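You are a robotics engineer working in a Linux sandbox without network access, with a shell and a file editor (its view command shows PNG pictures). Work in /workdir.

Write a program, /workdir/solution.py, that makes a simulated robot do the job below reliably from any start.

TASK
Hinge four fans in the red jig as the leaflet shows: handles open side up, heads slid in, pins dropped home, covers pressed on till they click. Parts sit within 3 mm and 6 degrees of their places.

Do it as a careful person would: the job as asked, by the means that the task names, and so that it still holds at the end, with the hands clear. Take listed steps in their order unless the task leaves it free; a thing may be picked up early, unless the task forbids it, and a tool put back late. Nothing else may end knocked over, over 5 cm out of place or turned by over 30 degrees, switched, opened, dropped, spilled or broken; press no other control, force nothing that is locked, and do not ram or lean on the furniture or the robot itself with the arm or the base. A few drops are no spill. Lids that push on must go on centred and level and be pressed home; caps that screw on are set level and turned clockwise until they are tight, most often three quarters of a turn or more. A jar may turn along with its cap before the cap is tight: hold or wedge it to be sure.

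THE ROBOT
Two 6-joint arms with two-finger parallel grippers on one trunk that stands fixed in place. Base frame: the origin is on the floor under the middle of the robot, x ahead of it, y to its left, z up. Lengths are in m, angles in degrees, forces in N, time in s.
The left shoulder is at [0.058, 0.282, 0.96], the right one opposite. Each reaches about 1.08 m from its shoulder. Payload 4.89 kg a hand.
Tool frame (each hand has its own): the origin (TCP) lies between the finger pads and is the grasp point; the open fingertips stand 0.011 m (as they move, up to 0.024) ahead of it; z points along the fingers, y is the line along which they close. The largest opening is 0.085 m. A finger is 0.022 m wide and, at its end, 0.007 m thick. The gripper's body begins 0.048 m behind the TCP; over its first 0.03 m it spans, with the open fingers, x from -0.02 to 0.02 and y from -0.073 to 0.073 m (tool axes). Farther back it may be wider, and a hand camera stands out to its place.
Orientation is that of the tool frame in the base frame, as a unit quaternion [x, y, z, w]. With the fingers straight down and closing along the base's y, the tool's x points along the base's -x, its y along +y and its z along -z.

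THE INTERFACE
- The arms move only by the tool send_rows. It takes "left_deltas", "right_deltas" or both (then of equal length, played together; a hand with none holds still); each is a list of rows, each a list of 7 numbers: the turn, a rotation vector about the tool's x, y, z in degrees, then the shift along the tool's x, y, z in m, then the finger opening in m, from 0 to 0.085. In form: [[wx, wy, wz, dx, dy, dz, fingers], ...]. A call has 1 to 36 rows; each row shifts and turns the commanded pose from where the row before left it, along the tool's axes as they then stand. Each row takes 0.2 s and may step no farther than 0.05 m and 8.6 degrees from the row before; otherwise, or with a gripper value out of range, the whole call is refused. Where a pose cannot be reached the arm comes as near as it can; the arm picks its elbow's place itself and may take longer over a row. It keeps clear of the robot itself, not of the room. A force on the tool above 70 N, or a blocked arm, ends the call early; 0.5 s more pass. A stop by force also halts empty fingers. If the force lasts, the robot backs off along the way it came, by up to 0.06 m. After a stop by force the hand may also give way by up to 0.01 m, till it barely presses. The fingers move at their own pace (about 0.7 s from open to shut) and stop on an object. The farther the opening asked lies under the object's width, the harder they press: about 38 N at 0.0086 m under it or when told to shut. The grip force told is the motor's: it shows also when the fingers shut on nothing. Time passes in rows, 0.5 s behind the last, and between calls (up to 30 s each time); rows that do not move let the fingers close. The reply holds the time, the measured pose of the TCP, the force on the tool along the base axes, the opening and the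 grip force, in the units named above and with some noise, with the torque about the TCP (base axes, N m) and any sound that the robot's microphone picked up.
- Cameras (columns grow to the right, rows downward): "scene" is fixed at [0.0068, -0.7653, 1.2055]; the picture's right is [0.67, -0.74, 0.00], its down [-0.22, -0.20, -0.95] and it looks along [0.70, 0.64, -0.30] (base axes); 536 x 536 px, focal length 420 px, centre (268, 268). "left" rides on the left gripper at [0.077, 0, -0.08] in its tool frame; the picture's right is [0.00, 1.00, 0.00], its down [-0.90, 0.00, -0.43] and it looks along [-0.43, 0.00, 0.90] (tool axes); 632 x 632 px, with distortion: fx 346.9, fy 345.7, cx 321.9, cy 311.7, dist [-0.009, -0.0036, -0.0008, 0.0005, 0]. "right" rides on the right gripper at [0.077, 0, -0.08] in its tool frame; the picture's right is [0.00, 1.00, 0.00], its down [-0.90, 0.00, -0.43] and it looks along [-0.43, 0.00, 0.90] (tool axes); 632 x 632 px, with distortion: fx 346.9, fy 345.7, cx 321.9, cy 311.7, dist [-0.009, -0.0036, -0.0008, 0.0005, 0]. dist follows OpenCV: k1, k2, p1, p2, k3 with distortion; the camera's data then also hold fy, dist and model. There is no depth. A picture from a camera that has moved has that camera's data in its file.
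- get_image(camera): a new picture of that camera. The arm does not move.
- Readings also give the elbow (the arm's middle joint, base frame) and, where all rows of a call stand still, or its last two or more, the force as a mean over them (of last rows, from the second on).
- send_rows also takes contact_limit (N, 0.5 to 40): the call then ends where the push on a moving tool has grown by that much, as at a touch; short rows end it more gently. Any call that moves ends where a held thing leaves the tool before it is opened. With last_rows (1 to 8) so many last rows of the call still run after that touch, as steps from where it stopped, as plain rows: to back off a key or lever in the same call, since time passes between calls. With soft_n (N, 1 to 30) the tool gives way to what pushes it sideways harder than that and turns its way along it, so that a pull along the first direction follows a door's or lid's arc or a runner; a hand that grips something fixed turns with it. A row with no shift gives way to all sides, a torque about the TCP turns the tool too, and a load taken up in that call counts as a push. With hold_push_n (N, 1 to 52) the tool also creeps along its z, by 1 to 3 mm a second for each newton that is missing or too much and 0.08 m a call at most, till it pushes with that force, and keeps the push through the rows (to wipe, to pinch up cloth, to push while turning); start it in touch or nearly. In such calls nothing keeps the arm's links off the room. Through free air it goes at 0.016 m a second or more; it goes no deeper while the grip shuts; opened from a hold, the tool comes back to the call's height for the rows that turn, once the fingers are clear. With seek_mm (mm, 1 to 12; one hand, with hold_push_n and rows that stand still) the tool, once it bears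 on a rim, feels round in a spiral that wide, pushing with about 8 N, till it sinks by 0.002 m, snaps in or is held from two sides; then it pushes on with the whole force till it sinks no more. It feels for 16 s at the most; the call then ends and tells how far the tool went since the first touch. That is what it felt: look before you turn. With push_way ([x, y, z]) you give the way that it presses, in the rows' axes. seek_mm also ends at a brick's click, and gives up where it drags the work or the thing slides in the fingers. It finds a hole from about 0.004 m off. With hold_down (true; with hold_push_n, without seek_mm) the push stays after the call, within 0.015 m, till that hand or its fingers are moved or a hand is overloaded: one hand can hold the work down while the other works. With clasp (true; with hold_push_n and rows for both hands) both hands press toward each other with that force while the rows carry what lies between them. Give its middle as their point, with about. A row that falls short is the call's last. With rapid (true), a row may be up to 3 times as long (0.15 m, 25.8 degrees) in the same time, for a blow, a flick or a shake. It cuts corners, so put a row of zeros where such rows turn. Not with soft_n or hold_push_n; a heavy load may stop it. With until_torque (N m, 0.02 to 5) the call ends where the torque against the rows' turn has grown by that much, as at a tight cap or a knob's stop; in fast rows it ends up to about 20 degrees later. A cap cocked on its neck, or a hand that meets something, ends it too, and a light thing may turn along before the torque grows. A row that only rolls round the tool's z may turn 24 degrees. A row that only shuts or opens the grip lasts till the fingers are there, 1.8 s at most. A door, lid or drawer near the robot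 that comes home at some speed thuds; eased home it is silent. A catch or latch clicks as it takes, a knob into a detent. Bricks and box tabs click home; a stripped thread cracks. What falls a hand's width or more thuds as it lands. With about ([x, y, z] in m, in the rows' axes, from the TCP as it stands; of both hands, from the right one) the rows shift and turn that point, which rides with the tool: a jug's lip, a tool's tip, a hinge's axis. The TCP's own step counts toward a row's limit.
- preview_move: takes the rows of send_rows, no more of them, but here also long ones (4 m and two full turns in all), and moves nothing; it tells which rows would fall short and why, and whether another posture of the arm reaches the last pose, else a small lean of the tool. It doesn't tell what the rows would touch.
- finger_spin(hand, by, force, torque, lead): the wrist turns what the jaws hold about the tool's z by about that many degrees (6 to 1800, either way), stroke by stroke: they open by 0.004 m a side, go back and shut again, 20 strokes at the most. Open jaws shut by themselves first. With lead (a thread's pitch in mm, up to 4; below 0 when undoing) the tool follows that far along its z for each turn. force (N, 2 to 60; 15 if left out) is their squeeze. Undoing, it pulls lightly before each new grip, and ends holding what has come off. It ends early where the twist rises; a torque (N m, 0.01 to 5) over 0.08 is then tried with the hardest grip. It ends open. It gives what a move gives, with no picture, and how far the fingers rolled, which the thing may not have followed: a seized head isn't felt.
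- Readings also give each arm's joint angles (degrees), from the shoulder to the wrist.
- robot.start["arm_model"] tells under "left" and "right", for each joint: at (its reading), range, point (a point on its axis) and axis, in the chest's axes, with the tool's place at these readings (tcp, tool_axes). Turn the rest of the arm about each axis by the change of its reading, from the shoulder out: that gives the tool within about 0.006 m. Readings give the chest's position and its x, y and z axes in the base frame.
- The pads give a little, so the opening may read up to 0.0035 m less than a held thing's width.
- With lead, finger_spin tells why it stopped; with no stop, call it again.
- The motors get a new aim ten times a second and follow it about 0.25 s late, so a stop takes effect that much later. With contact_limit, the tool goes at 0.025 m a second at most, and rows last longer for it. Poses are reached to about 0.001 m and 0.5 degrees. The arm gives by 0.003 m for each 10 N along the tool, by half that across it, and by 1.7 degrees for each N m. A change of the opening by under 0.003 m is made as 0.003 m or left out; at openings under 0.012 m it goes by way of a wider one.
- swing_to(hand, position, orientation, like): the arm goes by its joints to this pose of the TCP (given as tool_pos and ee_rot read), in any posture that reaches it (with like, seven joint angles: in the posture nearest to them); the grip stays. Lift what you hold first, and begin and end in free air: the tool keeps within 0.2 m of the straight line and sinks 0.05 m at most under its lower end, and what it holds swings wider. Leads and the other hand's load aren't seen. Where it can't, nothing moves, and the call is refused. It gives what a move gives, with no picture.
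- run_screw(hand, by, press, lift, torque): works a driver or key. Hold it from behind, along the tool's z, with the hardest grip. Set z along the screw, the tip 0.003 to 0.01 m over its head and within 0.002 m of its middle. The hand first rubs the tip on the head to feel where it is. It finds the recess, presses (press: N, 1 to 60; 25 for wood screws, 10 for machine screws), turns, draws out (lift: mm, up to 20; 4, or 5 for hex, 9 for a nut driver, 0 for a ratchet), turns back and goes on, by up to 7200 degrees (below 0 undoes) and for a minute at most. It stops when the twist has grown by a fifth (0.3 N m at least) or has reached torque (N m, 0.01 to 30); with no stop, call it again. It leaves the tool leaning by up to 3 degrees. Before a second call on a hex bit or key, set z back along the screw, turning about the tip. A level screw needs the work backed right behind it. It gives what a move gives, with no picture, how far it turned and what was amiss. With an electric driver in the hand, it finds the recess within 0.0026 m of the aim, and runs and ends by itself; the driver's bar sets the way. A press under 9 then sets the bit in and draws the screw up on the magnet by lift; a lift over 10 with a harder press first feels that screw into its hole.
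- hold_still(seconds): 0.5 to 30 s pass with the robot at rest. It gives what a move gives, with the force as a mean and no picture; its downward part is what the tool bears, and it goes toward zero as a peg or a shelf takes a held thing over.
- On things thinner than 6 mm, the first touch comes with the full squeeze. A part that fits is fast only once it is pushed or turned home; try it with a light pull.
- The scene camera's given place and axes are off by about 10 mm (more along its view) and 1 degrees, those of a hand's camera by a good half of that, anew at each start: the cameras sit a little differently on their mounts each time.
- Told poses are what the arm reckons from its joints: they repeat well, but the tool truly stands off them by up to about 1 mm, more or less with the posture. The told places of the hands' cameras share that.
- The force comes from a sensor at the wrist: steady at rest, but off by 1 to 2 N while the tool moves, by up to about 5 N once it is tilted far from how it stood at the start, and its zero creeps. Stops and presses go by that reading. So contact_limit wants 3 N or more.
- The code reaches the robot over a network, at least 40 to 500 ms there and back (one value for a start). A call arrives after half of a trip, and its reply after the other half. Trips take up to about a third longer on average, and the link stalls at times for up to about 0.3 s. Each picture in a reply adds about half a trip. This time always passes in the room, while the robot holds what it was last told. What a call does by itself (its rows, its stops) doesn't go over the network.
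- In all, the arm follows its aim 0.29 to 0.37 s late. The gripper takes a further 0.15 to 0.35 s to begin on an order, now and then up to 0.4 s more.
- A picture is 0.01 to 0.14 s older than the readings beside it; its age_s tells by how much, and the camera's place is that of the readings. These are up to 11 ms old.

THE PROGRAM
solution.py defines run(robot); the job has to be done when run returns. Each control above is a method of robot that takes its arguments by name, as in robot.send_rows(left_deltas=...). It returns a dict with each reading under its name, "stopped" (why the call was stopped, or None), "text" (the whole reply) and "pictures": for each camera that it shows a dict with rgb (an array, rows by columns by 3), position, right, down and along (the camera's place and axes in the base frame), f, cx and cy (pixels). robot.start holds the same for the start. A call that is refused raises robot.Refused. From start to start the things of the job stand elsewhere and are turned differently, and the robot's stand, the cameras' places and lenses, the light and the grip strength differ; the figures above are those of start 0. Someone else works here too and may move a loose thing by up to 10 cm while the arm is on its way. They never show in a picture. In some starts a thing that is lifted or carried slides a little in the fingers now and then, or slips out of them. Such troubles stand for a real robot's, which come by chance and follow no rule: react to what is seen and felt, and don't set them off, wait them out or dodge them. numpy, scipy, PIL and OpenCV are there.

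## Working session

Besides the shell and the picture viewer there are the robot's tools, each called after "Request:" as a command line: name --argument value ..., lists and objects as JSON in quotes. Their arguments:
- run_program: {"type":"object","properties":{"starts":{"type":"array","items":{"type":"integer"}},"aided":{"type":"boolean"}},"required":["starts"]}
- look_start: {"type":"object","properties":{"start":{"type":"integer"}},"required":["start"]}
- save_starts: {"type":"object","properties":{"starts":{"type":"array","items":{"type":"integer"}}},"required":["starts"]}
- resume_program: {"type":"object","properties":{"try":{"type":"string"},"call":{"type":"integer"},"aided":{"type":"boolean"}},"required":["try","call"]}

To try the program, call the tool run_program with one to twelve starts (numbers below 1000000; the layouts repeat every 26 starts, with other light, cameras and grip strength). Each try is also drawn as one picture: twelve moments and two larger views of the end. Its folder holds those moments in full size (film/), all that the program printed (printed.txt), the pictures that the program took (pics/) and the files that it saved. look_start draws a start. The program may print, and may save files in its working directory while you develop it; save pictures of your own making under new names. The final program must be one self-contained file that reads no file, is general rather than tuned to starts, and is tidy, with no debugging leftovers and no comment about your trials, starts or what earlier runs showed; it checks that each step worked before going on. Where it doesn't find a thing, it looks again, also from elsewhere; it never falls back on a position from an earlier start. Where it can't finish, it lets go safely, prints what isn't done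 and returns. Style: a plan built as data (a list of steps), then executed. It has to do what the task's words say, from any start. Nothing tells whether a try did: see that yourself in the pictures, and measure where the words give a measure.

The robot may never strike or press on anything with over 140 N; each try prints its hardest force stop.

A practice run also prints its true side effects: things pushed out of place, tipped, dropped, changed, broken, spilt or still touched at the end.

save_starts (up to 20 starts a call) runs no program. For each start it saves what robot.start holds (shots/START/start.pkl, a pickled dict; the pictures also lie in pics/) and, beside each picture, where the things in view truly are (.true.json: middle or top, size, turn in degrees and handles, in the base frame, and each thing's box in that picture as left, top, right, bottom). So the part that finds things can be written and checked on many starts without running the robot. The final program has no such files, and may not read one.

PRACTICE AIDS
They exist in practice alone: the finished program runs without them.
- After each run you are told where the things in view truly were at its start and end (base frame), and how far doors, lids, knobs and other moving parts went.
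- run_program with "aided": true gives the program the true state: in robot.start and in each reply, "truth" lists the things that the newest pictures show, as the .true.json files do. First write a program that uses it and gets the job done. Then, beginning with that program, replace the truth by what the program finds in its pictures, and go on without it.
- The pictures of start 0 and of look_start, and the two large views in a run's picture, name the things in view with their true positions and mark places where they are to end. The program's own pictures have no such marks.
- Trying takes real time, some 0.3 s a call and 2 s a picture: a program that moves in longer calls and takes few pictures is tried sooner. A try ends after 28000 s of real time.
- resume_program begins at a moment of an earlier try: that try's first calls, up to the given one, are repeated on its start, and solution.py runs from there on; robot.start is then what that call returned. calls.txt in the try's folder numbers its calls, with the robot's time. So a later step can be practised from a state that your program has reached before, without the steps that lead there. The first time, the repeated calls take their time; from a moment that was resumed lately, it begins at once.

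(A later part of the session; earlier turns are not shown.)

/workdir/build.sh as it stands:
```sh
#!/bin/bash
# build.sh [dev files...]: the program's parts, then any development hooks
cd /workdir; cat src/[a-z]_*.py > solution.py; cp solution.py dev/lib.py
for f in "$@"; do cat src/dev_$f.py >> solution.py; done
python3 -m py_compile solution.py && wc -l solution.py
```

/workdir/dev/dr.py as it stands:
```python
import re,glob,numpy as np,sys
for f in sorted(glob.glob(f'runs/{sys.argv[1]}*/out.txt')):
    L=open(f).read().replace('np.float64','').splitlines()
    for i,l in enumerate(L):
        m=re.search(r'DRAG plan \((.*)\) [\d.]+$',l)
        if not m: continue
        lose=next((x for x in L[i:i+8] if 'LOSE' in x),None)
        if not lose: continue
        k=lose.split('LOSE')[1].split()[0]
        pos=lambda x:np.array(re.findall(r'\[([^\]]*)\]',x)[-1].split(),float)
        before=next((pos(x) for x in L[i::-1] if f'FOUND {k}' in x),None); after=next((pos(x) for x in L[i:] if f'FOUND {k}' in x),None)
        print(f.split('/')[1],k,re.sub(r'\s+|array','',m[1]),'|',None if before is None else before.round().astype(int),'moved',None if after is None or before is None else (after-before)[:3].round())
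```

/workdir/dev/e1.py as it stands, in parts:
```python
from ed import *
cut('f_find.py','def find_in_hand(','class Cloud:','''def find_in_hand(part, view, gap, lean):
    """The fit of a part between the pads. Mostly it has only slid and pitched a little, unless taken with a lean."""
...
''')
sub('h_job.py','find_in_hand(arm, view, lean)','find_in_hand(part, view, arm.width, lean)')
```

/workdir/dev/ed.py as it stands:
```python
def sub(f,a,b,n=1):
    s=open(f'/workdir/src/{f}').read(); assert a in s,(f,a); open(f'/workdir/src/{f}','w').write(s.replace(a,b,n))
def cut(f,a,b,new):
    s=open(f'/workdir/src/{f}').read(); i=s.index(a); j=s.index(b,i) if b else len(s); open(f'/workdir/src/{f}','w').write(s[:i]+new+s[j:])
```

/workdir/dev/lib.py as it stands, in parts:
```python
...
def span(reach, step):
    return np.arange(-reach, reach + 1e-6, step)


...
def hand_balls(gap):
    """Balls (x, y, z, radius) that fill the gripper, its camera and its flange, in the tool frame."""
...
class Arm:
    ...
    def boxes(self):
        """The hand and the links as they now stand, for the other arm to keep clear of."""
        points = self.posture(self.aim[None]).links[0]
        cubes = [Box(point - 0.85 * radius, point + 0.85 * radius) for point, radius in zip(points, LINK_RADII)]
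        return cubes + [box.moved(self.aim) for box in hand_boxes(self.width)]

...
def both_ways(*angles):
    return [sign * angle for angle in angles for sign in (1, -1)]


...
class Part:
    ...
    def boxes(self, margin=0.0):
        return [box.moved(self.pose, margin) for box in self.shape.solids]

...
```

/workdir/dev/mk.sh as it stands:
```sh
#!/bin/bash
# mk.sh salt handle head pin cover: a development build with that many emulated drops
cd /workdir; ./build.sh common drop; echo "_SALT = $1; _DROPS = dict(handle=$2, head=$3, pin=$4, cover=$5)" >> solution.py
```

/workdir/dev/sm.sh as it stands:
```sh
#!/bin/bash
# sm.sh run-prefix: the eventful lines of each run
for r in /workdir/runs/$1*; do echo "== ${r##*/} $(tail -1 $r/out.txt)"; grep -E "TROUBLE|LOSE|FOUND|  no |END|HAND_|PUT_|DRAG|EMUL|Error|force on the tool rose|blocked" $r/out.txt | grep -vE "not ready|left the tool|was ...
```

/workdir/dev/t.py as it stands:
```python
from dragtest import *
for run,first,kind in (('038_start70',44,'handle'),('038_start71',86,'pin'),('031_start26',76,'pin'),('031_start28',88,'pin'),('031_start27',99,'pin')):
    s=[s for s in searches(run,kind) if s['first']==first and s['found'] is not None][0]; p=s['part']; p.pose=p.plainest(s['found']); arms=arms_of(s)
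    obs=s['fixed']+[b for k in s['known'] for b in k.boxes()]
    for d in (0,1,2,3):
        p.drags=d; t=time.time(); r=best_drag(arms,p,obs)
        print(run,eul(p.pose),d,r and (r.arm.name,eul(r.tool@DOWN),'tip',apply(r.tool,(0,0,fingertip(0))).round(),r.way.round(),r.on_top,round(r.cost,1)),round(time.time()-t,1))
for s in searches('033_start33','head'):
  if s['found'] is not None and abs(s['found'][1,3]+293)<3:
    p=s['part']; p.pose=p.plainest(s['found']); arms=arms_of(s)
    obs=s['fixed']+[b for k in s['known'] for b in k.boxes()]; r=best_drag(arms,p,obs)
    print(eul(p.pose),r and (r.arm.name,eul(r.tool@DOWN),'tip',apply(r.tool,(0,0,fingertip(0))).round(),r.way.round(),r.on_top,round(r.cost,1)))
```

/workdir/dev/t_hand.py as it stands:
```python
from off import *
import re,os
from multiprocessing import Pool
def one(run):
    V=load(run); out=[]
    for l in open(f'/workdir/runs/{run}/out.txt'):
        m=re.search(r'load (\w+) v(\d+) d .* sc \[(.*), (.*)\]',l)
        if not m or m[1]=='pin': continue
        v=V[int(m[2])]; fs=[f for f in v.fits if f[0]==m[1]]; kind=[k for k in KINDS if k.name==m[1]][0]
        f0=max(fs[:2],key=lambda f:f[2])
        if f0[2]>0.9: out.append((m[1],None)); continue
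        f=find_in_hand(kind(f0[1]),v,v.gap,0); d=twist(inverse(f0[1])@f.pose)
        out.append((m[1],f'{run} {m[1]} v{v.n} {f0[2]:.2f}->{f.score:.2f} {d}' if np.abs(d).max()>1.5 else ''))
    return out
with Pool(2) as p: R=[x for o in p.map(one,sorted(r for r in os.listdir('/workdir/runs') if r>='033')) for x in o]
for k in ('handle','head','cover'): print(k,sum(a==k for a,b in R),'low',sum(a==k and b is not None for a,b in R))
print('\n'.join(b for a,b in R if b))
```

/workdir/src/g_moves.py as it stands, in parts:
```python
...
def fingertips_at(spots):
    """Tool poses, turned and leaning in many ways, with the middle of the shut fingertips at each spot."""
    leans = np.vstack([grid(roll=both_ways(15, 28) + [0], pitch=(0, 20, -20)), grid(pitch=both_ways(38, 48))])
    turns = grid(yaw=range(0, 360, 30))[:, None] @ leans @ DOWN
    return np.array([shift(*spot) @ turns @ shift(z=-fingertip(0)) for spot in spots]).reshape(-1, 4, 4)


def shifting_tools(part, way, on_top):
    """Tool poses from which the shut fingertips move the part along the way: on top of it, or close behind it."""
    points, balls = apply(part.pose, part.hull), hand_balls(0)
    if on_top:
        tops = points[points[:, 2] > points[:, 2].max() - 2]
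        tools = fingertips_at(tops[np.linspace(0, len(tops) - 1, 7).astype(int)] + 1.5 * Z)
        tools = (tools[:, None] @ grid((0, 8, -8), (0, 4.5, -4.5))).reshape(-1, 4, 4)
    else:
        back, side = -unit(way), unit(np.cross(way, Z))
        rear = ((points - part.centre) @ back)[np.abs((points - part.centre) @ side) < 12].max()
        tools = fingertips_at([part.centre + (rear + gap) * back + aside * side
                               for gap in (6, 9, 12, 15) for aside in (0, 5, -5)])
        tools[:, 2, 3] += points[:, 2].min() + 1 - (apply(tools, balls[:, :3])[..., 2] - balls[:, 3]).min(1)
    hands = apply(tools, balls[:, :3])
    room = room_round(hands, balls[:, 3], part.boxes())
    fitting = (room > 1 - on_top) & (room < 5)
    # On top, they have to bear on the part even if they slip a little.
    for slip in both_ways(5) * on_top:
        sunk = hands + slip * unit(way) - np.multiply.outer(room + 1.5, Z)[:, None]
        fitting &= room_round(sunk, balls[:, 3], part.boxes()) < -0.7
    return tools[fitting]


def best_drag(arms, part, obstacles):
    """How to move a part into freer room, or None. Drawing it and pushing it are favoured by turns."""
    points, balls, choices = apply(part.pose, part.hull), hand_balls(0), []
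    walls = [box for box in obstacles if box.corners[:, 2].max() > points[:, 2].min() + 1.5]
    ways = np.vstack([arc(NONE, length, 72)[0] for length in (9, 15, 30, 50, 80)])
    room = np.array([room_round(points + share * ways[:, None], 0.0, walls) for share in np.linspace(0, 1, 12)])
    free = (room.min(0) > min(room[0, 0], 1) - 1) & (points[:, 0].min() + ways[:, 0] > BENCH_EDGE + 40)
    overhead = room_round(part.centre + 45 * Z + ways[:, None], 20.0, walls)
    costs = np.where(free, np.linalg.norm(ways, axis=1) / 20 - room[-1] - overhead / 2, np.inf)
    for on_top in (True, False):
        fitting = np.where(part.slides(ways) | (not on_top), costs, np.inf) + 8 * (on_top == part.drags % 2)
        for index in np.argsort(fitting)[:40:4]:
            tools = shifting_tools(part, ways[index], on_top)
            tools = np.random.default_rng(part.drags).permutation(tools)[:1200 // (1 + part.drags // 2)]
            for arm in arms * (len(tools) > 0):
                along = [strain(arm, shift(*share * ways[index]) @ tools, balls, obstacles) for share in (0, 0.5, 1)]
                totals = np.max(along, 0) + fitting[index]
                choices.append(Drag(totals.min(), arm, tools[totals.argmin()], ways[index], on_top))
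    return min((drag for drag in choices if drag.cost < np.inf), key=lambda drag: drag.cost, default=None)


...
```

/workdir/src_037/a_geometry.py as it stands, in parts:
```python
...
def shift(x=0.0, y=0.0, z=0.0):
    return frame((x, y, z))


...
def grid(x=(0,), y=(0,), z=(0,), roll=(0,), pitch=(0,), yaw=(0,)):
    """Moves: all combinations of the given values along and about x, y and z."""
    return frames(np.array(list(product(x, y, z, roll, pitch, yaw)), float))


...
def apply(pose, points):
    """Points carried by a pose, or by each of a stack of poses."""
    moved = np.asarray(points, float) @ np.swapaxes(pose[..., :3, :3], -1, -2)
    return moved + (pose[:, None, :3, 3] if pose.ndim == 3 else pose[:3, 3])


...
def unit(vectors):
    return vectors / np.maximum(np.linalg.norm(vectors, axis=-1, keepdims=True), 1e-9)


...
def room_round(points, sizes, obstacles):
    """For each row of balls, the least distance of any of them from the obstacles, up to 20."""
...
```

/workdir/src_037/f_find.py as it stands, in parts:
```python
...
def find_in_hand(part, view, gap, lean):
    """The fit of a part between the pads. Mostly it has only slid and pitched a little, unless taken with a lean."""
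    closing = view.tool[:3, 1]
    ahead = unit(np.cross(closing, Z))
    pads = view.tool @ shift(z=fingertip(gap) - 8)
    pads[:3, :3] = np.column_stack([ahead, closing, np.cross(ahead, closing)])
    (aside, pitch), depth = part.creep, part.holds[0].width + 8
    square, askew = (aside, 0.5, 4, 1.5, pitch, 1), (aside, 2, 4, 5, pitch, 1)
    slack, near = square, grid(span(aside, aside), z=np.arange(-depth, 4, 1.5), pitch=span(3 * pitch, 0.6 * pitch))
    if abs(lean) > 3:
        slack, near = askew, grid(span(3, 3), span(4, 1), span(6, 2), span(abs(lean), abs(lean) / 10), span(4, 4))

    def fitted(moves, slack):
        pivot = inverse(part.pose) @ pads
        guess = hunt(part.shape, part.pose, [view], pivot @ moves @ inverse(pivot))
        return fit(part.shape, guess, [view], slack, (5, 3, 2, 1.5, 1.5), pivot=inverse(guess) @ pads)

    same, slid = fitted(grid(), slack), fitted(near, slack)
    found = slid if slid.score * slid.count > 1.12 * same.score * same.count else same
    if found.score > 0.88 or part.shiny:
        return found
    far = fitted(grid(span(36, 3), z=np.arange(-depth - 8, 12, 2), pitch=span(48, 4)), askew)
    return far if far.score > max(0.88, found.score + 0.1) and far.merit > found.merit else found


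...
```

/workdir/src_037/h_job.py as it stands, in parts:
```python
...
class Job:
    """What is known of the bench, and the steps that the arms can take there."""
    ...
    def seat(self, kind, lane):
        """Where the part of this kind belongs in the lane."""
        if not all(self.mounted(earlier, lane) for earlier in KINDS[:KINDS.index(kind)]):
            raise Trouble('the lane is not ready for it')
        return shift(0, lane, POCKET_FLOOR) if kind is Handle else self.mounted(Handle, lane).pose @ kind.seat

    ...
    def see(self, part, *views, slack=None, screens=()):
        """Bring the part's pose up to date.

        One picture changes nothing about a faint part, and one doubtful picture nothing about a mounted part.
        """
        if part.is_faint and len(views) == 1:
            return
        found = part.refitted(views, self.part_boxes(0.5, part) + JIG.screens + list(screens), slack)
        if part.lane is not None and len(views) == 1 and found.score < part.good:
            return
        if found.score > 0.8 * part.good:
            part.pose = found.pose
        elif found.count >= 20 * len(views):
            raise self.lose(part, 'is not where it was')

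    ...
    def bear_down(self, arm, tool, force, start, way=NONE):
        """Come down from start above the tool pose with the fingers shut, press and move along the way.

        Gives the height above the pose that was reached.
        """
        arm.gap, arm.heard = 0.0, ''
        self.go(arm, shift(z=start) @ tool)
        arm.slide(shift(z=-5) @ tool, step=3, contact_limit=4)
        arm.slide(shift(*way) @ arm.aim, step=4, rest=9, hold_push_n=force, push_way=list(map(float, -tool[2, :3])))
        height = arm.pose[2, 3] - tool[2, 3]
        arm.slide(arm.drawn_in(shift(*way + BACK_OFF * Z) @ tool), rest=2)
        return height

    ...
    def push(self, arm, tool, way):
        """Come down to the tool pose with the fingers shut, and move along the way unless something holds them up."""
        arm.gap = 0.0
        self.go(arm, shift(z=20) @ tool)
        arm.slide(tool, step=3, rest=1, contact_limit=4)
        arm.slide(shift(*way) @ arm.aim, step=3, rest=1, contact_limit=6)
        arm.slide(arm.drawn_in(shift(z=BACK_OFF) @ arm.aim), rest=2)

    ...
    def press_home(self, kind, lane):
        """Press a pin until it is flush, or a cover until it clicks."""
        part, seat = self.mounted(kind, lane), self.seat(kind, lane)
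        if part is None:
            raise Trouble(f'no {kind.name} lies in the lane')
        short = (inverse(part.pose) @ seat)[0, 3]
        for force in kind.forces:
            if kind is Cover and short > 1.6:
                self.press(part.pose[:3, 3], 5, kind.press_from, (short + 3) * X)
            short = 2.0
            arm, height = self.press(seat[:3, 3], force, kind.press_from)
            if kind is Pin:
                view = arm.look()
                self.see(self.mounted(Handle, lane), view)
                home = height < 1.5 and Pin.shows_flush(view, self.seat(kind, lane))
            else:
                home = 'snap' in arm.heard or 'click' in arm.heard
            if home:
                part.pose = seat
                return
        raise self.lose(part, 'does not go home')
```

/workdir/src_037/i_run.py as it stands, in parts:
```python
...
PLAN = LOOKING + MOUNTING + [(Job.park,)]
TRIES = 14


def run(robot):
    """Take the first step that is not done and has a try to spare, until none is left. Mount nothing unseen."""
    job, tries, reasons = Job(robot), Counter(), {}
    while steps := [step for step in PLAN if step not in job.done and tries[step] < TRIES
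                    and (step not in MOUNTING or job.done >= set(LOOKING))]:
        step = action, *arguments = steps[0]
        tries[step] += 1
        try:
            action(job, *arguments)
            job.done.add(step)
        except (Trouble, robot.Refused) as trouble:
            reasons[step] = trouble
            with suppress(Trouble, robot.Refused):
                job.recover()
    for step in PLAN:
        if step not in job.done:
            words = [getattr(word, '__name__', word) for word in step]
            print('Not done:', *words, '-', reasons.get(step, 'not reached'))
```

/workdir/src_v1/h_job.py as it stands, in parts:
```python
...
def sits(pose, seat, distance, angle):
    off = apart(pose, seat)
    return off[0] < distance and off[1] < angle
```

```bash
cd /workdir/dev; python3 - <<'E'
from ed import *
cut('g_moves.py','def shifting_tools','def best_drag','''def shifting_tools(part, way, on_top):
    """Tool poses from which the shut fingertips move the part along the way: on top of it, or close behind it."""
    points, balls = apply(part.pose, part.hull), hand_balls(0)
    tips = balls[balls[:, 2] > 0]

    def room(tools, balls=tips):
        return room_round(apply(tools, balls[:, :3]), balls[:, 3], part.boxes())

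    if on_top:
        tops = points[points[:, 2] > points[:, 2].max() - 2]
        tools = fingertips_at(tops[np.linspace(0, len(tops) - 1, 7).astype(int)] + 1.5 * Z)
        tools = (tools[:, None] @ grid((0, 8, -8), (0, 4.5, -4.5))).reshape(-1, 4, 4)
        for _ in range(3):
            tools[:, 2, 3] += np.maximum(1 - room(tools), 0)
        # They have to bear on the part even if they slip a little.
        for slip in both_ways(5):
            tools = tools[room(shift(*slip * unit(way) - 3 * Z) @ tools) < -0.7]
    else:
        back, side = -unit(way), unit(np.cross(way, Z))
        rear = ((points - part.centre) @ back)[np.abs((points - part.centre) @ side) < 12].max()
        tools = fingertips_at([part.centre + (rear + gap) * back + aside * side
                               for gap in (6, 9, 12, 15) for aside in (0, 5, -5)])
        tools[:, 2, 3] += points[:, 2].min() + 1 - (apply(tools, tips[:, :3])[..., 2] - tips[:, 3]).min(1)
    gaps = room(tools, balls)
    return tools[(gaps > 1 - on_top) & (gaps < 5)]


''')
E
cd ..; ./build.sh; cd dev; python3 t.py 2>&1 | sed 's/array//g; s/np.float64//g; s/  */ /g'; grep -n "def room_round" -A16 ../src/a_geometry.py
```

```text
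2141 solution.py
038_start70 [209 487 11 89 0 156] 0 ('left', ([230, 473, 47, 0, -48, 60]), 'tip', ([239., 488., 30.]), ([-23., -44., 0.]), True, (-25.5)) 6.1
038_start70 [209 487 11 89 0 156] 1 ('left', ([240, 473, 47, 0, -48, 60]), 'tip', ([249., 489., 30.]), ([-23., -44., 0.]), True, (-17.5)) 7.0
038_start70 [209 487 11 89 0 156] 2 ('left', ([232, 477, 47, 0, -48, 60]), 'tip', ([241., 493., 30.]), ([-23., -44., 0.]), True, (-25.5)) 6.8
038_start70 [209 487 11 89 0 156] 3 ('left', ([230, 473, 47, 0, -48, 60]), 'tip', ([239., 488., 30.]), ([-30., -40., 0.]), True, (-17.5)) 6.8
038_start71 [52 23 38 0 0 0] 0 None 9.9
038_start71 [52 23 38 0 0 0] 1 None 9.6
038_start71 [52 23 38 0 0 0] 2 None 8.6
038_start71 [52 23 38 0 0 0] 3 None 8.7
031_start26 [ 56 12 9 0 -88 -157] 0 ('right', ([ 42, 5, 36, 15, 0, -90]), 'tip', ([48., 5., 12.]), ([-14., -6., 0.]), True, (-21.0)) 11.8
031_start26 [ 56 12 9 0 -88 -157] 1 ('right', ([ 42, 5, 36, 15, 0, -90]), 'tip', ([48., 5., 12.]), ([-14., -6., 0.]), True, (-13.0)) 10.5
031_start26 [ 56 12 9 0 -88 -157] 2 ('right', ([ 42, 5, 36, 15, 0, -90]), 'tip', ([48., 5., 12.]), ([-14., -6., 0.]), True, (-21.0)) 9.8
031_start26 [ 56 12 9 0 -88 -157] 3 ('right', ([ 42, 5, 36, -15, 0, 90]), 'tip', ([48., 5., 12.]), ([-14., -6., 0.]), True, (-13.0)) 9.7
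031_start28 [ 44 15 9 0 -88 -91] 0 ('right', ([ 42, -3, 38, 16, 20, -87]), 'tip', ([48., 5., 16.]), ([-3., 8., 0.]), True, (0.5)) 11.8
031_start28 [ 44 15 9 0 -88 -91] 1 ('right', ([ 48, -1, 31, 15, 0, -90]), 'tip', ([54., -1., 8.]), ([-15., 1., 0.]), False, (-6.8)) 10.9
031_start28 [ 44 15 9 0 -88 -91] 2 ('right', ([ 40, -3, 37, -16, -20, 93]), 'tip', ([46., 5., 15.]), ([-3., 8., 0.]), True, (0.7)) 10.5
031_start28 [ 44 15 9 0 -88 -91] 3 ('right', ([ 48, -1, 31, 15, 0, -90]), 'tip', ([54., -1., 8.]), ([-15., 1., 0.]), False, (-6.8)) 10.9
031_start27 [ 53 68 9 0 -87 102] 0 ('right', ([ 45, 87, 37, -16, 20, 87]), 'tip', ([51., 79., 15.]), ([-5., 8., 0.]), True, (-6.4)) 11.8
031_start27 [ 53 68 9 0 -87 102] 1 ('right', ([ 47, 92, 33, -29, 19, 85]), 'tip', ([59., 84., 13.]), ([-9., -0., 0.]), False, (1.5)) 10.7
031_start27 [ 53 68 9 0 -87 102] 2 ('right', ([ 45, 87, 37, 16, -20, -93]), 'tip', ([51., 79., 15.]), ([-5., 8., 0.]), True, (-6.3)) 9.7
031_start27 [ 53 68 9 0 -87 102] 3 ('right', ([ 47, 92, 33, -29, 19, 85]), 'tip', ([59., 84., 13.]), ([-9., -0., 0.]), False, (1.5)) 10.6
[ 131 -293 32 0 0 -2] ('right', ([ 123, -260, 84, -15, 0, 60]), 'tip', ([ 128., -263., 60.]), ([80., -3., 0.]), True, (-11.5))
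[ 131 -293 32 0 0 -3] ('right', ([ 122, -289, 86, 15, 0, -60]), 'tip', ([ 127., -286., 63.]), ([80., 3., 0.]), True, (-11.7))
[ 130 -293 32 0 15 -10] ('right', ([ 124, -298, 86, -15, 0, 60]), 'tip', ([ 129., -301., 63.]), ([ 74., -31., 0.]), True, (-10.5))
[ 130 -293 32 0 14 -10] ('right', ([ 123, -268, 86, 15, 0, -60]), 'tip', ([ 128., -265., 63.]), ([80., -3., 0.]), True, (-10.5))
166:def room_round(points, sizes, obstacles):
167-    """For each row of balls, the least distance of any of them from the obstacles, up to 20."""
168-    flat, sizes = points.reshape(-1, 3), np.broadcast_to(sizes, points.shape[:2]).ravel()
169-    order = np.argsort(flat[:, 2] - sizes)
170-    flat, sizes, room = flat[order], sizes[order], np.full(len(order), 20.0)
171-    x, y, bottoms, reach = flat[:, 0].copy(), flat[:, 1].copy(), flat[:, 2] - sizes, sizes + 20
172-    for box in obstacles:
173-        low, high = box.corners.min(0), box.corners.max(0)
174-        few = slice(np.searchsorted(bottoms, high[2] + 20))
175-        near = np.flatnonzero((y[few] > low[1] - reach[few]) & (y[few] < high[1] + reach[few]))
176-        near = near[(x[near] > low[0] - reach[near]) & (x[near] < high[0] + reach[near])]
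177-        room[near] = np.minimum(room[near], box.distance(flat[near]) - sizes[near])
178-    room[order] = room.copy()
179-    return room.reshape(points.shape[:2]).min(1)
180-
181-
```

```bash
cd /workdir/dev; python3 - <<'E'
from ed import *
sub('h_job.py',"""        if part.lane is not None and len(views) == 1 and found.score < part.good:
            return
""","""        is_doubtful = found.score < part.good or (found.count < 40 and not sits(found.pose, part.pose, 2, 2))
        if part.lane is not None and len(views) == 1 and is_doubtful:
            return
""")
sub('h_job.py',"        arm.gap, arm.heard = 0.0, ''\n","        arm.gap = 0.0\n")
sub('h_job.py',"""                home = 'snap' in arm.heard or 'click' in arm.heard
            if home:
                part.pose = seat
                return
""","""                home = any(sound in each.heard for each in self.arms for sound in ('snap', 'click'))
            if home:
                part.pose = self.seat(kind, lane)
                self.right.heard = self.left.heard = ''
                return
""")
sub('i_run.py',"TRIES = 14\n","""

def tries_allowed(step):
    \"\"\"Fewer for pressing, so that a part that will not go home is found again and left in its seat.\"\"\"
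    return 6 if step[0] is Job.press_home else 14
""")
sub('i_run.py',"tries[step] < TRIES","tries[step] < tries_allowed(step)")
sub('f_find.py',"""    far = fitted(grid(span(36, 3), z=np.arange(-depth - 8, 12, 2), pitch=span(48, 4)), askew)
    return far if far.score > max(0.88, found.score + 0.1) and far.merit > found.merit else found
""","""    # A part that shows few edges fits in many places, so it is not sought far off.
    far = grid(span(36, 3), z=np.arange(-depth - 8, 12, 2), pitch=span(48, 4))
    other = fitted(far, askew) if found.count > 50 else fitted(grid(), askew[:5] + (4,))
    return other if other.score > max(0.88, found.score + 0.1) and other.merit > found.merit else found
""")
E
cd ..; ./build.sh; cat src/i_run.py; cd dev; python3 t_hand.py
```

```text
2149 solution.py
# ---------------------------------------------------------------------------- the plan

LOOKING = [
    (Job.find_jig,),
    (Job.measure_jig, 'right'), (Job.survey, Pin), (Job.survey, Head),
    (Job.measure_jig, 'left'), (Job.survey, Cover), (Job.survey, Handle),
]
MOUNTING = [
    *[(Job.mount, Handle, lane) for lane in LANES[::-1]],
    *[(Job.mount, Head, lane) for lane in LANES],
    *[(action, Pin, lane) for lane in LANES for action in (Job.mount, Job.press_home)],
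    *[(action, Cover, lane) for lane in LANES[::-1] for action in (Job.mount, Job.press_home)],
]
PLAN = LOOKING + MOUNTING + [(Job.park,)]


def tries_allowed(step):
    """Fewer for pressing, so that a part that will not go home is found again and left in its seat."""
    return 6 if step[0] is Job.press_home else 14


def run(robot):
    """Take the first step that is not done and has a try to spare, until none is left. Mount nothing unseen."""
    job, tries, reasons = Job(robot), Counter(), {}
    while steps := [step for step in PLAN if step not in job.done and tries[step] < tries_allowed(step)
                    and (step not in MOUNTING or job.done >= set(LOOKING))]:
        step = action, *arguments = steps[0]
        tries[step] += 1
        try:
            action(job, *arguments)
            job.done.add(step)
        except (Trouble, robot.Refused) as trouble:
            reasons[step] = trouble
            with suppress(Trouble, robot.Refused):
                job.recover()
    for step in PLAN:
        if step not in job.done:
            words = [getattr(word, '__name__', word) for word in step]
            print('Not done:', *words, '-', reasons.get(step, 'not reached'))


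handle 424 low 90
head 395 low 276
cover 360 low 104
033_start34 head v282 0.88->0.83 [-0.05  0.08  0.1   0.35 -1.66  0.04]
033_start34 cover v346 0.88->0.97 [-0.11  0.09  0.02 -3.3   0.07  0.06]
033_start34 cover v347 0.87->1.00 [ 0.1   0.14  0.14 -3.8   0.42  0.06]
034_start34 handle v54 0.18->0.99 [ 28.53   0.5  -10.95  -0.3   -1.18   0.99]
035_start42 handle v31 0.29->0.90 [25.46 -0.32  5.   -0.2  -9.69 -0.23]
036_start51 handle v39 0.79->0.94 [-0.22  5.25  0.64  7.85  0.3  -0.15]
036_start51 handle v40 0.80->0.93 [-0.26  4.74  0.59  7.05  0.36 -0.15]
037_start57 cover v82 0.86->0.92 [ 1.94  0.3  -1.42 -0.16 -0.4  -0.06]
037_start59 handle v27 0.43->1.00 [-14.32  -0.86   2.44  -1.34 -10.34   0.49]
038_start69 cover v199 0.50->0.85 [ 2.34 -0.35 -1.93 -1.01 -1.03 -2.06]
038_start70 cover v191 0.82->0.92 [-0.22 -0.09  0.05  3.89  0.32  0.03]
038_start70 cover v192 0.77->0.93 [-0.49 -0.07  0.07  4.75 -0.01 -0.02]
```

```bash
cd /workdir; dev/mk.sh 21 0.35 0.45 0.35 0.35
```

```text
2280 solution.py
```

Request:
run_program --starts '[69,70,72,73,74,75]'

```text
start 69: the program ran to its end; ended at 1497 s after 590 calls; force stops 0; side effects: none; picture: runs/039_start69/film.png
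truly, at the start (base frame, m): open fan handle middle [0.85, 0.105, 0.779], turned 169.0 degrees; loose fan head middle [0.765, -0.387, 0.792], turned 9.0 degrees; hinge pin middle [0.638, -0.012, 0.78], turned -81.0 degrees; open fan handle middle [0.764, 0.34, 0.779], turned -166.0 degrees; loose fan head middle [0.889, -0.368, 0.792], turned 9.0 degrees; hinge pin middle [0.644, -0.051, 0.78], turned -81.0 degrees; open fan handle middle [0.887, 0.19, 0.779], turned -27.0 degrees; loose fan head middle [0.779, -0.476, 0.792], turned 9.0 degrees; hinge pin middle [0.65, -0.091, 0.78], turned -81.0 degrees; open fan handle middle [0.967, 0.349, 0.779], turned -17.0 degrees; loose fan head middle [0.903, -0.456, 0.792], turned 9.0 degrees; hinge pin middle [0.656, -0.13, 0.78], turned -81.0 degrees; grey handle cover middle [0.692, 0.111, 0.774], turned -4.0 degrees; grey handle cover middle [0.696, 0.161, 0.774], turned -4.0 degrees; grey handle cover middle [0.699, 0.212, 0.774], turned -4.0 degrees; grey handle cover middle [0.703, 0.263, 0.774], turned -5.0 degrees
truly, at the end (base frame, m): open fan handle middle [0.759, -0.255, 0.794], turned 0.0 degrees; loose fan head middle [0.836, -0.08, 0.794], turned 0.0 degrees; hinge pin middle [0.804, 0.015, 0.797], turned -68.0 degrees; open fan handle middle [0.759, -0.076, 0.794], turned 0.0 degrees; loose fan head middle [0.836, 0.011, 0.794], turned 0.0 degrees; open fan handle middle [0.759, -0.165, 0.794], turned 0.0 degrees; loose fan head middle [0.836, -0.26, 0.794], turned 1.0 degrees; open fan handle middle [0.759, 0.015, 0.794], turned 0.0 degrees; loose fan head middle [0.837, -0.169, 0.794], turned 0.0 degrees; grey handle cover middle [0.759, -0.255, 0.814], turned 0.0 degrees; grey handle cover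 middle [0.759, -0.165, 0.814], turned 0.0 degrees; grey handle cover middle [0.758, 0.143, 0.763], turned -92.0 degrees; grey handle cover middle [0.759, -0.076, 0.814], turned 0.0 degrees; spray bottle trigger middle [0.77, 0.536, 0.985], turned to -0.0 degrees (shut 0.0, open 20.0); spray bottle middle [0.77, 0.5, 0.895], turned -90.0 degrees
truly, parts that move: kitchen scale tare button slides from 0 (shut) to 2 (open) mm: -0 at the start, -0 to -0 on the way, -0 at the end; spray bottle trigger turns from 0 (shut) to 20 (open) degrees: -0 at the start, -0 to -0 on the way, -0 at the end; carton flap turns from 0 (shut) to 150 (open) degrees: 100 at the start, 100 to 100 on the way, 100 at the end
Not done: mount Cover 135.0 - no loose cover is within reach
Not done: press_home Cover 135.0 - no cover lies in the lane

start 70: the program ran to its end; ended at 1773 s after 697 calls; force stops 0; side effects: none; picture: runs/039_start70/film.png
truly, at the start (base frame, m): open fan handle middle [0.77, 0.043, 0.779], turned -180.0 degrees; loose fan head middle [0.617, -0.498, 0.792], turned -3.0 degrees; hinge pin middle [0.574, -0.182, 0.78], turned -80.0 degrees; open fan handle middle [0.73, 0.151, 0.779], turned 59.0 degrees; loose fan head middle [0.742, -0.504, 0.792], turned -3.0 degrees; hinge pin middle [0.581, -0.221, 0.78], turned -80.0 degrees; open fan handle middle [0.909, 0.252, 0.779], turned 152.0 degrees; loose fan head middle [0.613, -0.588, 0.792], turned -3.0 degrees; hinge pin middle [0.587, -0.261, 0.78], turned -80.0 degrees; open fan handle middle [0.898, 0.171, 0.779], turned -3.0 degrees; loose fan head middle [0.738, -0.594, 0.792], turned -3.0 degrees; hinge pin middle [0.594, -0.3, 0.78], turned -80.0 degrees; grey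 handle cover middle [0.616, 0.011, 0.774], turned -2.0 degrees; grey handle cover middle [0.617, 0.062, 0.774], turned -1.0 degrees; grey handle cover middle [0.618, 0.113, 0.774], turned -1.0 degrees; grey handle cover middle [0.62, 0.164, 0.774], turned -3.0 degrees
truly, at the end (base frame, m): open fan handle middle [0.709, -0.356, 0.794], turned 0.0 degrees; loose fan head middle [0.786, -0.18, 0.794], turned 0.0 degrees; hinge pin middle [0.755, -0.086, 0.797], turned -116.0 degrees; open fan handle middle [0.709, -0.265, 0.794], turned 1.0 degrees; loose fan head middle [0.786, -0.09, 0.794], turned 0.0 degrees; hinge pin middle [0.755, -0.176, 0.797], turned -81.0 degrees; open fan handle middle [0.709, -0.085, 0.794], turned 0.0 degrees; loose fan head middle [0.786, -0.36, 0.794], turned 0.0 degrees; open fan handle middle [0.709, -0.176, 0.794], turned 0.0 degrees; loose fan head middle [0.786, -0.269, 0.794], turned 0.0 degrees; grey handle cover middle [0.709, -0.356, 0.814], turned 0.0 degrees; grey handle cover middle [0.709, -0.265, 0.814], turned 1.0 degrees; grey handle cover middle [0.709, -0.176, 0.814], turned 0.0 degrees; grey handle cover middle [0.709, -0.085, 0.814], turned 0.0 degrees; spray bottle middle [0.72, 0.4, 0.895], turned -90.0 degrees; pin block middle [0.584, -0.241, 0.769], turned -80.0 degrees
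truly, parts that move: spray bottle trigger turns from 0 (shut) to 20 (open) degrees: -0 at the start, -0 to -0 on the way, -0 at the end; kitchen scale tare button slides from 0 (shut) to 2 (open) mm: -0 at the start, -0 to -0 on the way, -0 at the end; fan head turns from 0 (shut) to 80 (open) degrees: -0 at the start, -0 to -0 on the way, -0 at the end; carton flap turns from 0 (shut) to 150 (open) degrees: 100 at the start, 100 to 100 on the way, 100 at the end; carton flap turns from 0 (shut) to 150 (open) degrees: 100 at the start, 100 to 100 on the way, 100 at the end; carton flap turns from 0 (shut) to 150 (open) degrees: 100 at the start, 100 to 100 on the way, 100 at the end; carton flap turns from 0 (shut) to 150 (open) degrees: 100 at the start, 100 to 100 on the way, 100 at the end

start 72: the program ran to its end; ended at 1543 s after 617 calls; force stops 0; side effects: none; picture: runs/039_start72/film.png
truly, at the start (base frame, m): open fan handle middle [0.895, 0.041, 0.779], turned -5.0 degrees; loose fan head middle [0.708, -0.471, 0.792], turned 3.0 degrees; hinge pin middle [0.696, -0.123, 0.78], turned -90.0 degrees; open fan handle middle [0.993, 0.128, 0.779], turned -21.0 degrees; loose fan head middle [0.832, -0.465, 0.792], turned 3.0 degrees; hinge pin middle [0.696, -0.163, 0.78], turned -90.0 degrees; open fan handle middle [0.916, 0.236, 0.779], turned 90.0 degrees; loose fan head middle [0.712, -0.561, 0.792], turned 3.0 degrees; hinge pin middle [0.696, -0.203, 0.78], turned -90.0 degrees; open fan handle middle [0.853, 0.18, 0.779], turned 82.0 degrees; loose fan head middle [0.837, -0.555, 0.792], turned 3.0 degrees; hinge pin middle [0.696, -0.243, 0.78], turned -90.0 degrees; grey handle cover middle [0.744, 0.033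, 0.774], turned -7.0 degrees; grey handle cover middle [0.75, 0.083, 0.774], turned -6.0 degrees; grey handle cover middle [0.757, 0.134, 0.774], turned -7.0 degrees; grey handle cover middle [0.763, 0.185, 0.774], turned -8.0 degrees
truly, at the end (base frame, m): open fan handle middle [0.809, -0.355, 0.794], turned 0.0 degrees; loose fan head middle [0.886, -0.18, 0.794], turned 0.0 degrees; open fan handle middle [0.809, -0.175, 0.794], turned 0.0 degrees; loose fan head middle [0.887, -0.09, 0.794], turned 0.0 degrees; open fan handle middle [0.809, -0.085, 0.794], turned 0.0 degrees; loose fan head middle [0.886, -0.359, 0.794], turned 0.0 degrees; open fan handle middle [0.808, -0.265, 0.794], turned 0.0 degrees; loose fan head middle [0.886, -0.269, 0.794], turned 0.0 degrees; grey handle cover middle [0.809, -0.355, 0.814], turned 0.0 degrees; grey handle cover middle [0.808, -0.265, 0.814], turned 0.0 degrees; grey handle cover middle [0.809, -0.175, 0.814], turned 1.0 degrees; grey handle cover middle [0.809, -0.085, 0.814], turned 1.0 degrees; spray bottle middle [0.82, 0.4, 0.895], turned -90.0 degrees
truly, parts that move: kitchen scale tare button slides from 0 (shut) to 2 (open) mm: -0 at the start, -0 to -0 on the way, -0 at the end; spray bottle trigger turns from 0 (shut) to 20 (open) degrees: -0 at the start, -0 to -0 on the way, -0 at the end; carton flap turns from 0 (shut) to 150 (open) degrees: 100 at the start, 100 to 100 on the way, 100 at the end

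start 73: the program ran to its end; ended at 1902 s after 672 calls; force stops 0; side effects: none; picture: runs/039_start73/film.png
truly, at the start (base frame, m): open fan handle middle [0.956, 0.194, 0.779], turned -156.0 degrees; loose fan head middle [0.733, -0.49, 0.792], turned -6.0 degrees; hinge pin middle [0.629, -0.245, 0.78], turned -79.0 degrees; open fan handle middle [0.861, 0.028, 0.779], turned -43.0 degrees; loose fan head middle [0.858, -0.503, 0.792], turned -6.0 degrees; hinge pin middle [0.636, -0.285, 0.78], turned -79.0 degrees; open fan handle middle [0.905, 0.109, 0.779], turned 6.0 degrees; loose fan head middle [0.724, -0.58, 0.792], turned -6.0 degrees; hinge pin middle [0.644, -0.324, 0.78], turned -79.0 degrees; open fan handle middle [0.799, 0.209, 0.779], turned 117.0 degrees; loose fan head middle [0.848, -0.593, 0.792], turned -6.0 degrees; hinge pin middle [0.652, -0.363, 0.78], turned -79.0 degrees; grey handle cover middle [0.691, 0.033, 0.774], turned 6.0 degrees; grey handle cover middle [0.685, 0.084, 0.774], turned 7.0 degrees; grey handle cover middle [0.68, 0.134, 0.774], turned 7.0 degrees; grey handle cover middle [0.674, 0.185, 0.774], turned 5.0 degrees
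truly, at the end (base frame, m): open fan handle middle [0.759, -0.085, 0.794], turned 0.0 degrees; loose fan head middle [0.837, -0.09, 0.794], turned 0.0 degrees; hinge pin middle [0.805, -0.086, 0.797], turned -48.0 degrees; open fan handle middle [0.759, -0.355, 0.794], turned -1.0 degrees; loose fan head middle [0.836, -0.18, 0.794], turned 0.0 degrees; open fan handle middle [0.759, -0.265, 0.794], turned 0.0 degrees; loose fan head middle [0.836, -0.36, 0.794], turned 0.0 degrees; open fan handle middle [0.759, -0.175, 0.794], turned 0.0 degrees; loose fan head middle [0.836, -0.27, 0.794], turned -1.0 degrees; grey handle cover middle [0.759, -0.355, 0.814], turned -1.0 degrees; grey handle cover middle [0.759, -0.265, 0.814], turned 0.0 degrees; grey handle cover middle [0.759, -0.175, 0.814], turned -1.0 degrees; grey handle cover middle [0.759, -0.085, 0.814], turned 0.0 degrees; spray bottle middle [0.77, 0.4, 0.895], turned -90.0 degrees; pin block middle [0.64, -0.304, 0.769], turned -79.0 degrees
truly, parts that move: spray bottle trigger turns from 0 (shut) to 20 (open) degrees: -0 at the start, -0 to -0 on the way, -0 at the end; kitchen scale tare button slides from 0 (shut) to 2 (open) mm: -0 at the start, -0 to -0 on the way, -0 at the end; carton flap turns from 0 (shut) to 150 (open) degrees: 100 at the start, 100 to 100 on the way, 100 at the end

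start 74: the program ran to its end; ended at 1423 s after 584 calls; force stops 0; side effects: none; picture: runs/039_start74/film.png
truly, at the start (base frame, m): open fan handle middle [0.924, 0.106, 0.779], turned -6.0 degrees; loose fan head middle [0.776, -0.396, 0.792], turned 0.0 degrees; hinge pin middle [0.686, -0.003, 0.78], turned -91.0 degrees; open fan handle middle [0.901, 0.175, 0.779], turned -4.0 degrees; loose fan head middle [0.901, -0.396, 0.792], turned 0.0 degrees; hinge pin middle [0.685, -0.043, 0.78], turned -91.0 degrees; open fan handle middle [0.747, 0.362, 0.779], turned 103.0 degrees; loose fan head middle [0.776, -0.486, 0.792], turned 0.0 degrees; hinge pin middle [0.685, -0.083, 0.78], turned -91.0 degrees; open fan handle middle [0.977, 0.277, 0.779], turned -92.0 degrees; loose fan head middle [0.901, -0.486, 0.792], turned 0.0 degrees; hinge pin middle [0.685, -0.123, 0.78], turned -91.0 degrees; grey handle cover middle [0.735, 0.109, 0.774], turned 0.0 degrees; grey handle cover middle [0.735, 0.16, 0.774], turned 0.0 degrees; grey handle cover middle [0.735, 0.211, 0.774], turned 0.0 degrees; grey handle cover middle [0.735, 0.262, 0.774], turned -1.0 degrees
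truly, at the end (base frame, m): open fan handle middle [0.809, -0.255, 0.794], turned 0.0 degrees; loose fan head middle [0.886, -0.079, 0.794], turned 0.0 degrees; open fan handle middle [0.809, -0.166, 0.794], turned 0.0 degrees; loose fan head middle [0.886, 0.01, 0.794], turned 0.0 degrees; open fan handle middle [0.809, -0.075, 0.794], turned 0.0 degrees; loose fan head middle [0.886, -0.26, 0.794], turned 0.0 degrees; open fan handle middle [0.809, 0.015, 0.794], turned 0.0 degrees; loose fan head middle [0.886, -0.17, 0.794], turned 0.0 degrees; grey handle cover middle [0.809, -0.255, 0.814], turned 0.0 degrees; grey handle cover middle [0.809, -0.166, 0.814], turned 0.0 degrees; grey handle cover middle [0.809, -0.075, 0.814], turned 1.0 degrees; grey handle cover middle [0.809, 0.015, 0.814], turned 0.0 degrees; spray bottle middle [0.82, 0.5, 0.895], turned -90.0 degrees
truly, parts that move: kitchen scale tare button slides from 0 (shut) to 2 (open) mm: -0 at the start, -0 to -0 on the way, -0 at the end

start 75: the program ran to its end; ended at 1603 s after 627 calls; force stops 0; side effects: none; picture: runs/039_start75/film.png
truly, at the start (base frame, m): open fan handle middle [0.865, 0.013, 0.779], turned -21.0 degrees; loose fan head middle [0.699, -0.488, 0.792], turned -7.0 degrees; hinge pin middle [0.632, -0.072, 0.78], turned -80.0 degrees; open fan handle middle [0.784, 0.196, 0.779], turned -102.0 degrees; loose fan head middle [0.823, -0.504, 0.792], turned -7.0 degrees; hinge pin middle [0.64, -0.111, 0.78], turned -80.0 degrees; open fan handle middle [0.904, 0.113, 0.779], turned 4.0 degrees; loose fan head middle [0.688, -0.578, 0.792], turned -7.0 degrees; hinge pin middle [0.647, -0.151, 0.78], turned -80.0 degrees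; open fan handle middle [0.994, 0.243, 0.779], turned -73.0 degrees; loose fan head middle [0.812, -0.593, 0.792], turned -7.0 degrees; hinge pin middle [0.654, -0.19, 0.78], turned -80.0 degrees; grey handle cover middle [0.673, 0.039, 0.774], turned 2.0 degrees; grey handle cover middle [0.672, 0.09, 0.774], turned 2.0 degrees; grey handle cover middle [0.67, 0.141, 0.774], turned 2.0 degrees; grey handle cover middle [0.669, 0.192, 0.774], turned 1.0 degrees
truly, at the end (base frame, m): open fan handle middle [0.759, -0.355, 0.794], turned 0.0 degrees; loose fan head middle [0.836, -0.179, 0.794], turned -1.0 degrees; hinge pin middle [0.805, -0.355, 0.797], turned -77.0 degrees; open fan handle middle [0.759, -0.265, 0.794], turned 0.0 degrees; loose fan head middle [0.836, -0.09, 0.794], turned 0.0 degrees; hinge pin middle [0.805, -0.085, 0.797], turned -78.0 degrees; open fan handle middle [0.759, -0.175, 0.794], turned 0.0 degrees; loose fan head middle [0.837, -0.36, 0.794], turned 0.0 degrees; hinge pin middle [0.805, -0.265, 0.797], turned -26.0 degrees; open fan handle middle [0.759, -0.085, 0.794], turned 1.0 degrees; loose fan head middle [0.837, -0.269, 0.794], turned 0.0 degrees; hinge pin middle [0.805, -0.175, 0.797], turned -79.0 degrees; grey handle cover middle [0.759, -0.355, 0.814], turned 0.0 degrees; grey handle cover middle [0.752, -0.13, 0.769], turned -178.0 degrees; grey handle cover middle [0.759, -0.265, 0.814], turned 0.0 degrees; grey handle cover middle [0.759, -0.175, 0.814], turned 0.0 degrees
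truly, parts that move: spray bottle trigger turns from 0 (shut) to 20 (open) degrees: -0 at the start, -0 to -0 on the way, -0 at the end; kitchen scale tare button slides from 0 (shut) to 2 (open) mm: -0 at the start, -0 to -0 on the way, -0 at the end
Not done: mount Cover 135.0 - no loose cover is within reach
Not done: press_home Cover 135.0 - no cover lies in the lane
```

```bash
cd /workdir; for s in 69 75; do W=170 N=200 dev/sm.sh 039_start$s | awk '/DROP cover/{f=1} f' | head -40; done; python3 dev/dr.py 039 | cut -c1-180
```

```text
359 DROP cover
374 FOUND cover v106-110 [ 1. -61. 15.] [ 0.1 14.9 57.1 -1.2 -0.1 -91.5]
384 FOUND cover v111-115 [ 0. 15. 15.] [ -0.2 14.7 56.9 2.6 0.1 -91.4]
414 DROP cover
432 FOUND cover v122-126 [-21. 247. 15.] [-53.8 255.1 13.8 10.5 -6.5 -51. ]
467 DROP cover
482 FOUND cover v133-137 [ -1. 230. 15.] [ -6.4 261. 6.4 -7.4 0.3 -83.6]
482 DRAG plan ('left', ([ -0.2, 209.4, 32.6, 0. , 0. , 0. ]), ([30., 1., 0.]), True, (-28.4)) 8.9
486 LOSE cover None [ 23.5 262.4 6.4 -7.4 0.3 -83.6] had to be moved into the open (1.0, 150)
486 TROUBLE the cover had to be moved into the open
496 FOUND cover v138-142 [ 23. 262. 15.] [ -1.9 262.1 6.1 -1.7 -0. -92.1]
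496 DRAG plan ('left', ([ 5.4, 247.7, 31.8, 0. , 0. , 0. ]), ([28., 11., 0.]), True, (-20.4)) 6.9
500 LOSE cover None [ 25.8 273.5 6.1 -1.7 -0. -92.1] had to be moved into the open (0.99, 149)
500 TROUBLE the cover had to be moved into the open
510 FOUND cover v143-147 [ 26. 274. 15.] [ -1.6 262.6 6.1 -1.7 -0.1 -92.1]
510 DRAG plan ('left', ([ 5.7, 248.2, 31.8, 0. , 0. , 0. ]), ([28., 11., 0.]), True, (-28.4)) 6.9
514 LOSE cover None [ 26.1 274. 6.1 -1.7 -0.1 -92.1] had to be moved into the open (0.99, 154)
514 TROUBLE the cover had to be moved into the open
524 FOUND cover v148-152 [ 26. 274. 15.] [ -1.7 262.7 5.8 -1.2 0.1 -92. ]
524 DRAG plan ('left', ([ 5.6, 243.9, 31.5, 0. , 0. , 0. ]), ([28., 11., 0.]), True, (-20.3)) 10.2
528 LOSE cover None [ 26. 274.2 5.8 -1.2 0.1 -92. ] had to be moved into the open (0.99, 153)
528 TROUBLE the cover had to be moved into the open
538 FOUND cover v153-157 [ 26. 274. 15.] [ -1.7 263.1 6.1 -0.8 0.1 -91.9]
538 DRAG plan ('left', ([ 7.8, 302.6, 31.9, 0. , 0. , 0. ]), ([30., -1., 0.]), True, (-28.4)) 9.3
542 LOSE cover None [ 28.2 261.8 6.1 -0.8 0.1 -91.9] had to be moved into the open (1.0, 154)
542 TROUBLE the cover had to be moved into the open
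552 FOUND cover v158-162 [ 28. 262. 15.] [ -1.4 263. 6.1 -5. 0. -91.8]
552 DRAG plan ('left', ([ 6. , 239.6, 31.9, 0. , 0. , 0. ]), ([28., 11., 0.]), True, (-20.4)) 10.0
556 LOSE cover None [ 26.3 274.4 6.1 -5. 0. -91.8] had to be moved into the open (0.99, 148)
556 TROUBLE the cover had to be moved into the open
566 FOUND cover v163-167 [ 26. 274. 15.] [ -0.6 263.2 5.6 2.1 -0.1 -92.3]
587 TROUBLE no loose cover is within reach
477 DROP cover
493 FOUND cover v136-140 [-0. 51. 15.] [ -3.6 102. 11.6 2.4 0.1 2.1]
493 DRAG plan ('right', ([ -60.6, 95. , 37.1, 0. , 0. , -120. ]), ([ -9., -12., 0.]), True, (-6.1)) 8.1
499 LOSE cover None [-12.7 90.1 11.6 2.4 0.1 2.1] had to be moved into the open (1.0, 45)
499 TROUBLE the cover had to be moved into the open
509 FOUND cover v141-145 [-13. 90. 15.] [ -4.1 101.4 11.6 0.4 -0.1 1.6]
509 DRAG plan ('right', ([-40.1, 95.4, 37.2, 0. , 0. , -60. ]), ([-10., -11., 0.]), True, (1.6)) 7.7
514 LOSE cover None [-14.2 90.3 11.6 0.4 -0.1 1.6] had to be moved into the open (1.0, 45)
514 TROUBLE the cover had to be moved into the open
524 FOUND cover v146-150 [-14. 90. 15.] [-5.1 99.8 11.5 1. -0.1 1. ]
524 DRAG plan ('right', ([-66.5, 96.1, 37. , 0. , 0. , 0. ]), ([ 0., -9., 0.]), True, (-6.6)) 7.2
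528 LOSE cover None [-4.8 90.8 11.5 1. -0.1 1. ] had to be moved into the open (1.0, 45)
528 TROUBLE the cover had to be moved into the open
538 FOUND cover v151-155 [-5. 91. 15.] [-5. 99.4 11.4 0.1 -0.1 1.8]
538 DRAG plan ('right', ([13.8, 92. , 37.2, 0. , 0. , 90. ]), ([ 0., -9., 0.]), True, (1.3)) 11.4
542 LOSE cover None [-4.6 90.4 11.4 0.1 -0.1 1.8] had to be moved into the open (1.0, 45)
542 TROUBLE the cover had to be moved into the open
552 FOUND cover v156-160 [-5. 90. 15.] [-5. 98.4 11.4 0.6 -0.1 2.6]
552 DRAG plan ('right', ([-19.4, 94.2, 37. , 0. , 0. , 60. ]), ([ 4., -8., 0.]), True, (-6.8)) 9.9
556 LOSE cover None [-0.9 90.4 11.4 0.6 -0.1 2.6] had to be moved into the open (1.0, 45)
556 TROUBLE the cover had to be moved into the open
566 FOUND cover v161-165 [-1. 90. 15.] [-0.3 90.7 11.5 -0.5 -0.1 2.5]
566 DRAG plan ('right', ([-14.7, 86.5, 37.3, 0. , 0. , 60. ]), ([-9., -0., 0.]), True, (1.2)) 10.9
570 LOSE cover None [-9.3 90.3 11.5 -0.5 -0.1 2.5] had to be moved into the open (1.0, 45)
570 TROUBLE the cover had to be moved into the open
580 FOUND cover v166-170 [-9. 90. 15.] [-7.4 90.5 11.4 -0.8 0.1 2.5]
624 TROUBLE no loose cover is within reach
039_start69 cover 'left',([-0.2,209.4,32.6,0.,0.,0.]),([30.,1.,0.]),True,(-28.4) | [ -6 261   6  -7   0 -84] moved [ 4.  1. -0.]
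039_start69 cover 'left',([5.4,247.7,31.8,0.,0.,0.]),([28.,11.,0.]),True,(-20.4) | [ -2 262   6  -2   0 -92] moved [0. 0. 0.]
039_start69 cover 'left',([5.7,248.2,31.8,0.,0.,0.]),([28.,11.,0.]),True,(-28.4) | [ -2 263   6  -2   0 -92] moved [-0.  0. -0.]
039_start69 cover 'left',([5.6,243.9,31.5,0.,0.,0.]),([28.,11.,0.]),True,(-20.3) | [ -2 263   6  -1   0 -92] moved [0. 0. 0.]
039_start69 cover 'left',([7.8,302.6,31.9,0.,0.,0.]),([30.,-1.,0.]),True,(-28.4) | [ -2 263   6  -1   0 -92] moved [ 0. -0.  0.]
039_start69 cover 'left',([6.,239.6,31.9,0.,0.,0.]),([28.,11.,0.]),True,(-20.4) | [ -1 263   6  -5   0 -92] moved [ 1.  0. -0.]
039_start72 cover 'left',([10.2,301.,31.5,0.,0.,-30.]),([29.,9.,0.]),True,(-28.3) | [  -3  251    5   -2    0 -105] moved [3. 0. 0.]
039_start72 cover 'left',([11.5,301.3,31.3,0.,0.,-30.]),([24.,18.,0.]),True,(-20.3) | [   0  252    6    0    0 -103] moved [3. 0. 0.]
039_start72 cover 'left',([4.4,256.3,32.,0.,0.,-30.]),([16.,25.,0.]),True,(-28.3) | [  2 252   6   4   0 -99] moved [ 4.  3. -0.]
039_start72 cover 'left',([9.3,264.,31.8,0.,0.,0.]),([14.,6.,0.]),True,(-21.1) | [  6 255   5   4   0 -98] moved [1. 0. 0.]
039_start72 cover 'left',([10.6,260.,31.6,0.,0.,0.]),([12.,9.,0.]),True,(-29.0) | [  8 255   6   2   0 -98] moved [2. 1. 0.]
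039_start73 cover 'left',([-0.5,306.6,31.6,0.,0.,-30.]),([42.,27.,0.]),True,(-27.3) | [-12 261   5  -3   0  79] moved [ 5. -4.  0.]
039_start73 cover 'left',([-12.5,208.,25.,0.,0.,-60.]),([17.,78.,0.]),False,(-20.9) | [ -7 258   6  -2   0 105] moved [13. 55. -0.]
039_start75 cover 'right',([-60.6,95.,37.1,0.,0.,-120.]),([-9.,-12.,0.]),True,(-6.1) | [ -4 102  12   2   0   2] moved [-0. -1.  0.]
039_start75 cover 'right',([-40.1,95.4,37.2,0.,0.,-60.]),([-10.,-11.,0.]),True,(1.6) | [ -4 101  12   0   0   2] moved [-1. -2. -0.]
039_start75 cover 'right',([-66.5,96.1,37.,0.,0.,0.]),([0.,-9.,0.]),True,(-6.6) | [ -5 100  12   1   0   1] moved [ 0. -0. -0.]
039_start75 cover 'right',([13.8,92.,37.2,0.,0.,90.]),([0.,-9.,0.]),True,(1.3) | [-5 99 11  0  0  2] moved [ 0. -1.  0.]
039_start75 cover 'right',([-19.4,94.2,37.,0.,0.,60.]),([4.,-8.,0.]),True,(-6.8) | [-5 98 11  1  0  3] moved [ 5. -8.  0.]
039_start75 cover 'right',([-14.7,86.5,37.3,0.,0.,60.]),([-9.,-0.,0.]),True,(1.2) | [ 0 91 12  0  0  2] moved [-7. -0. -0.]
```

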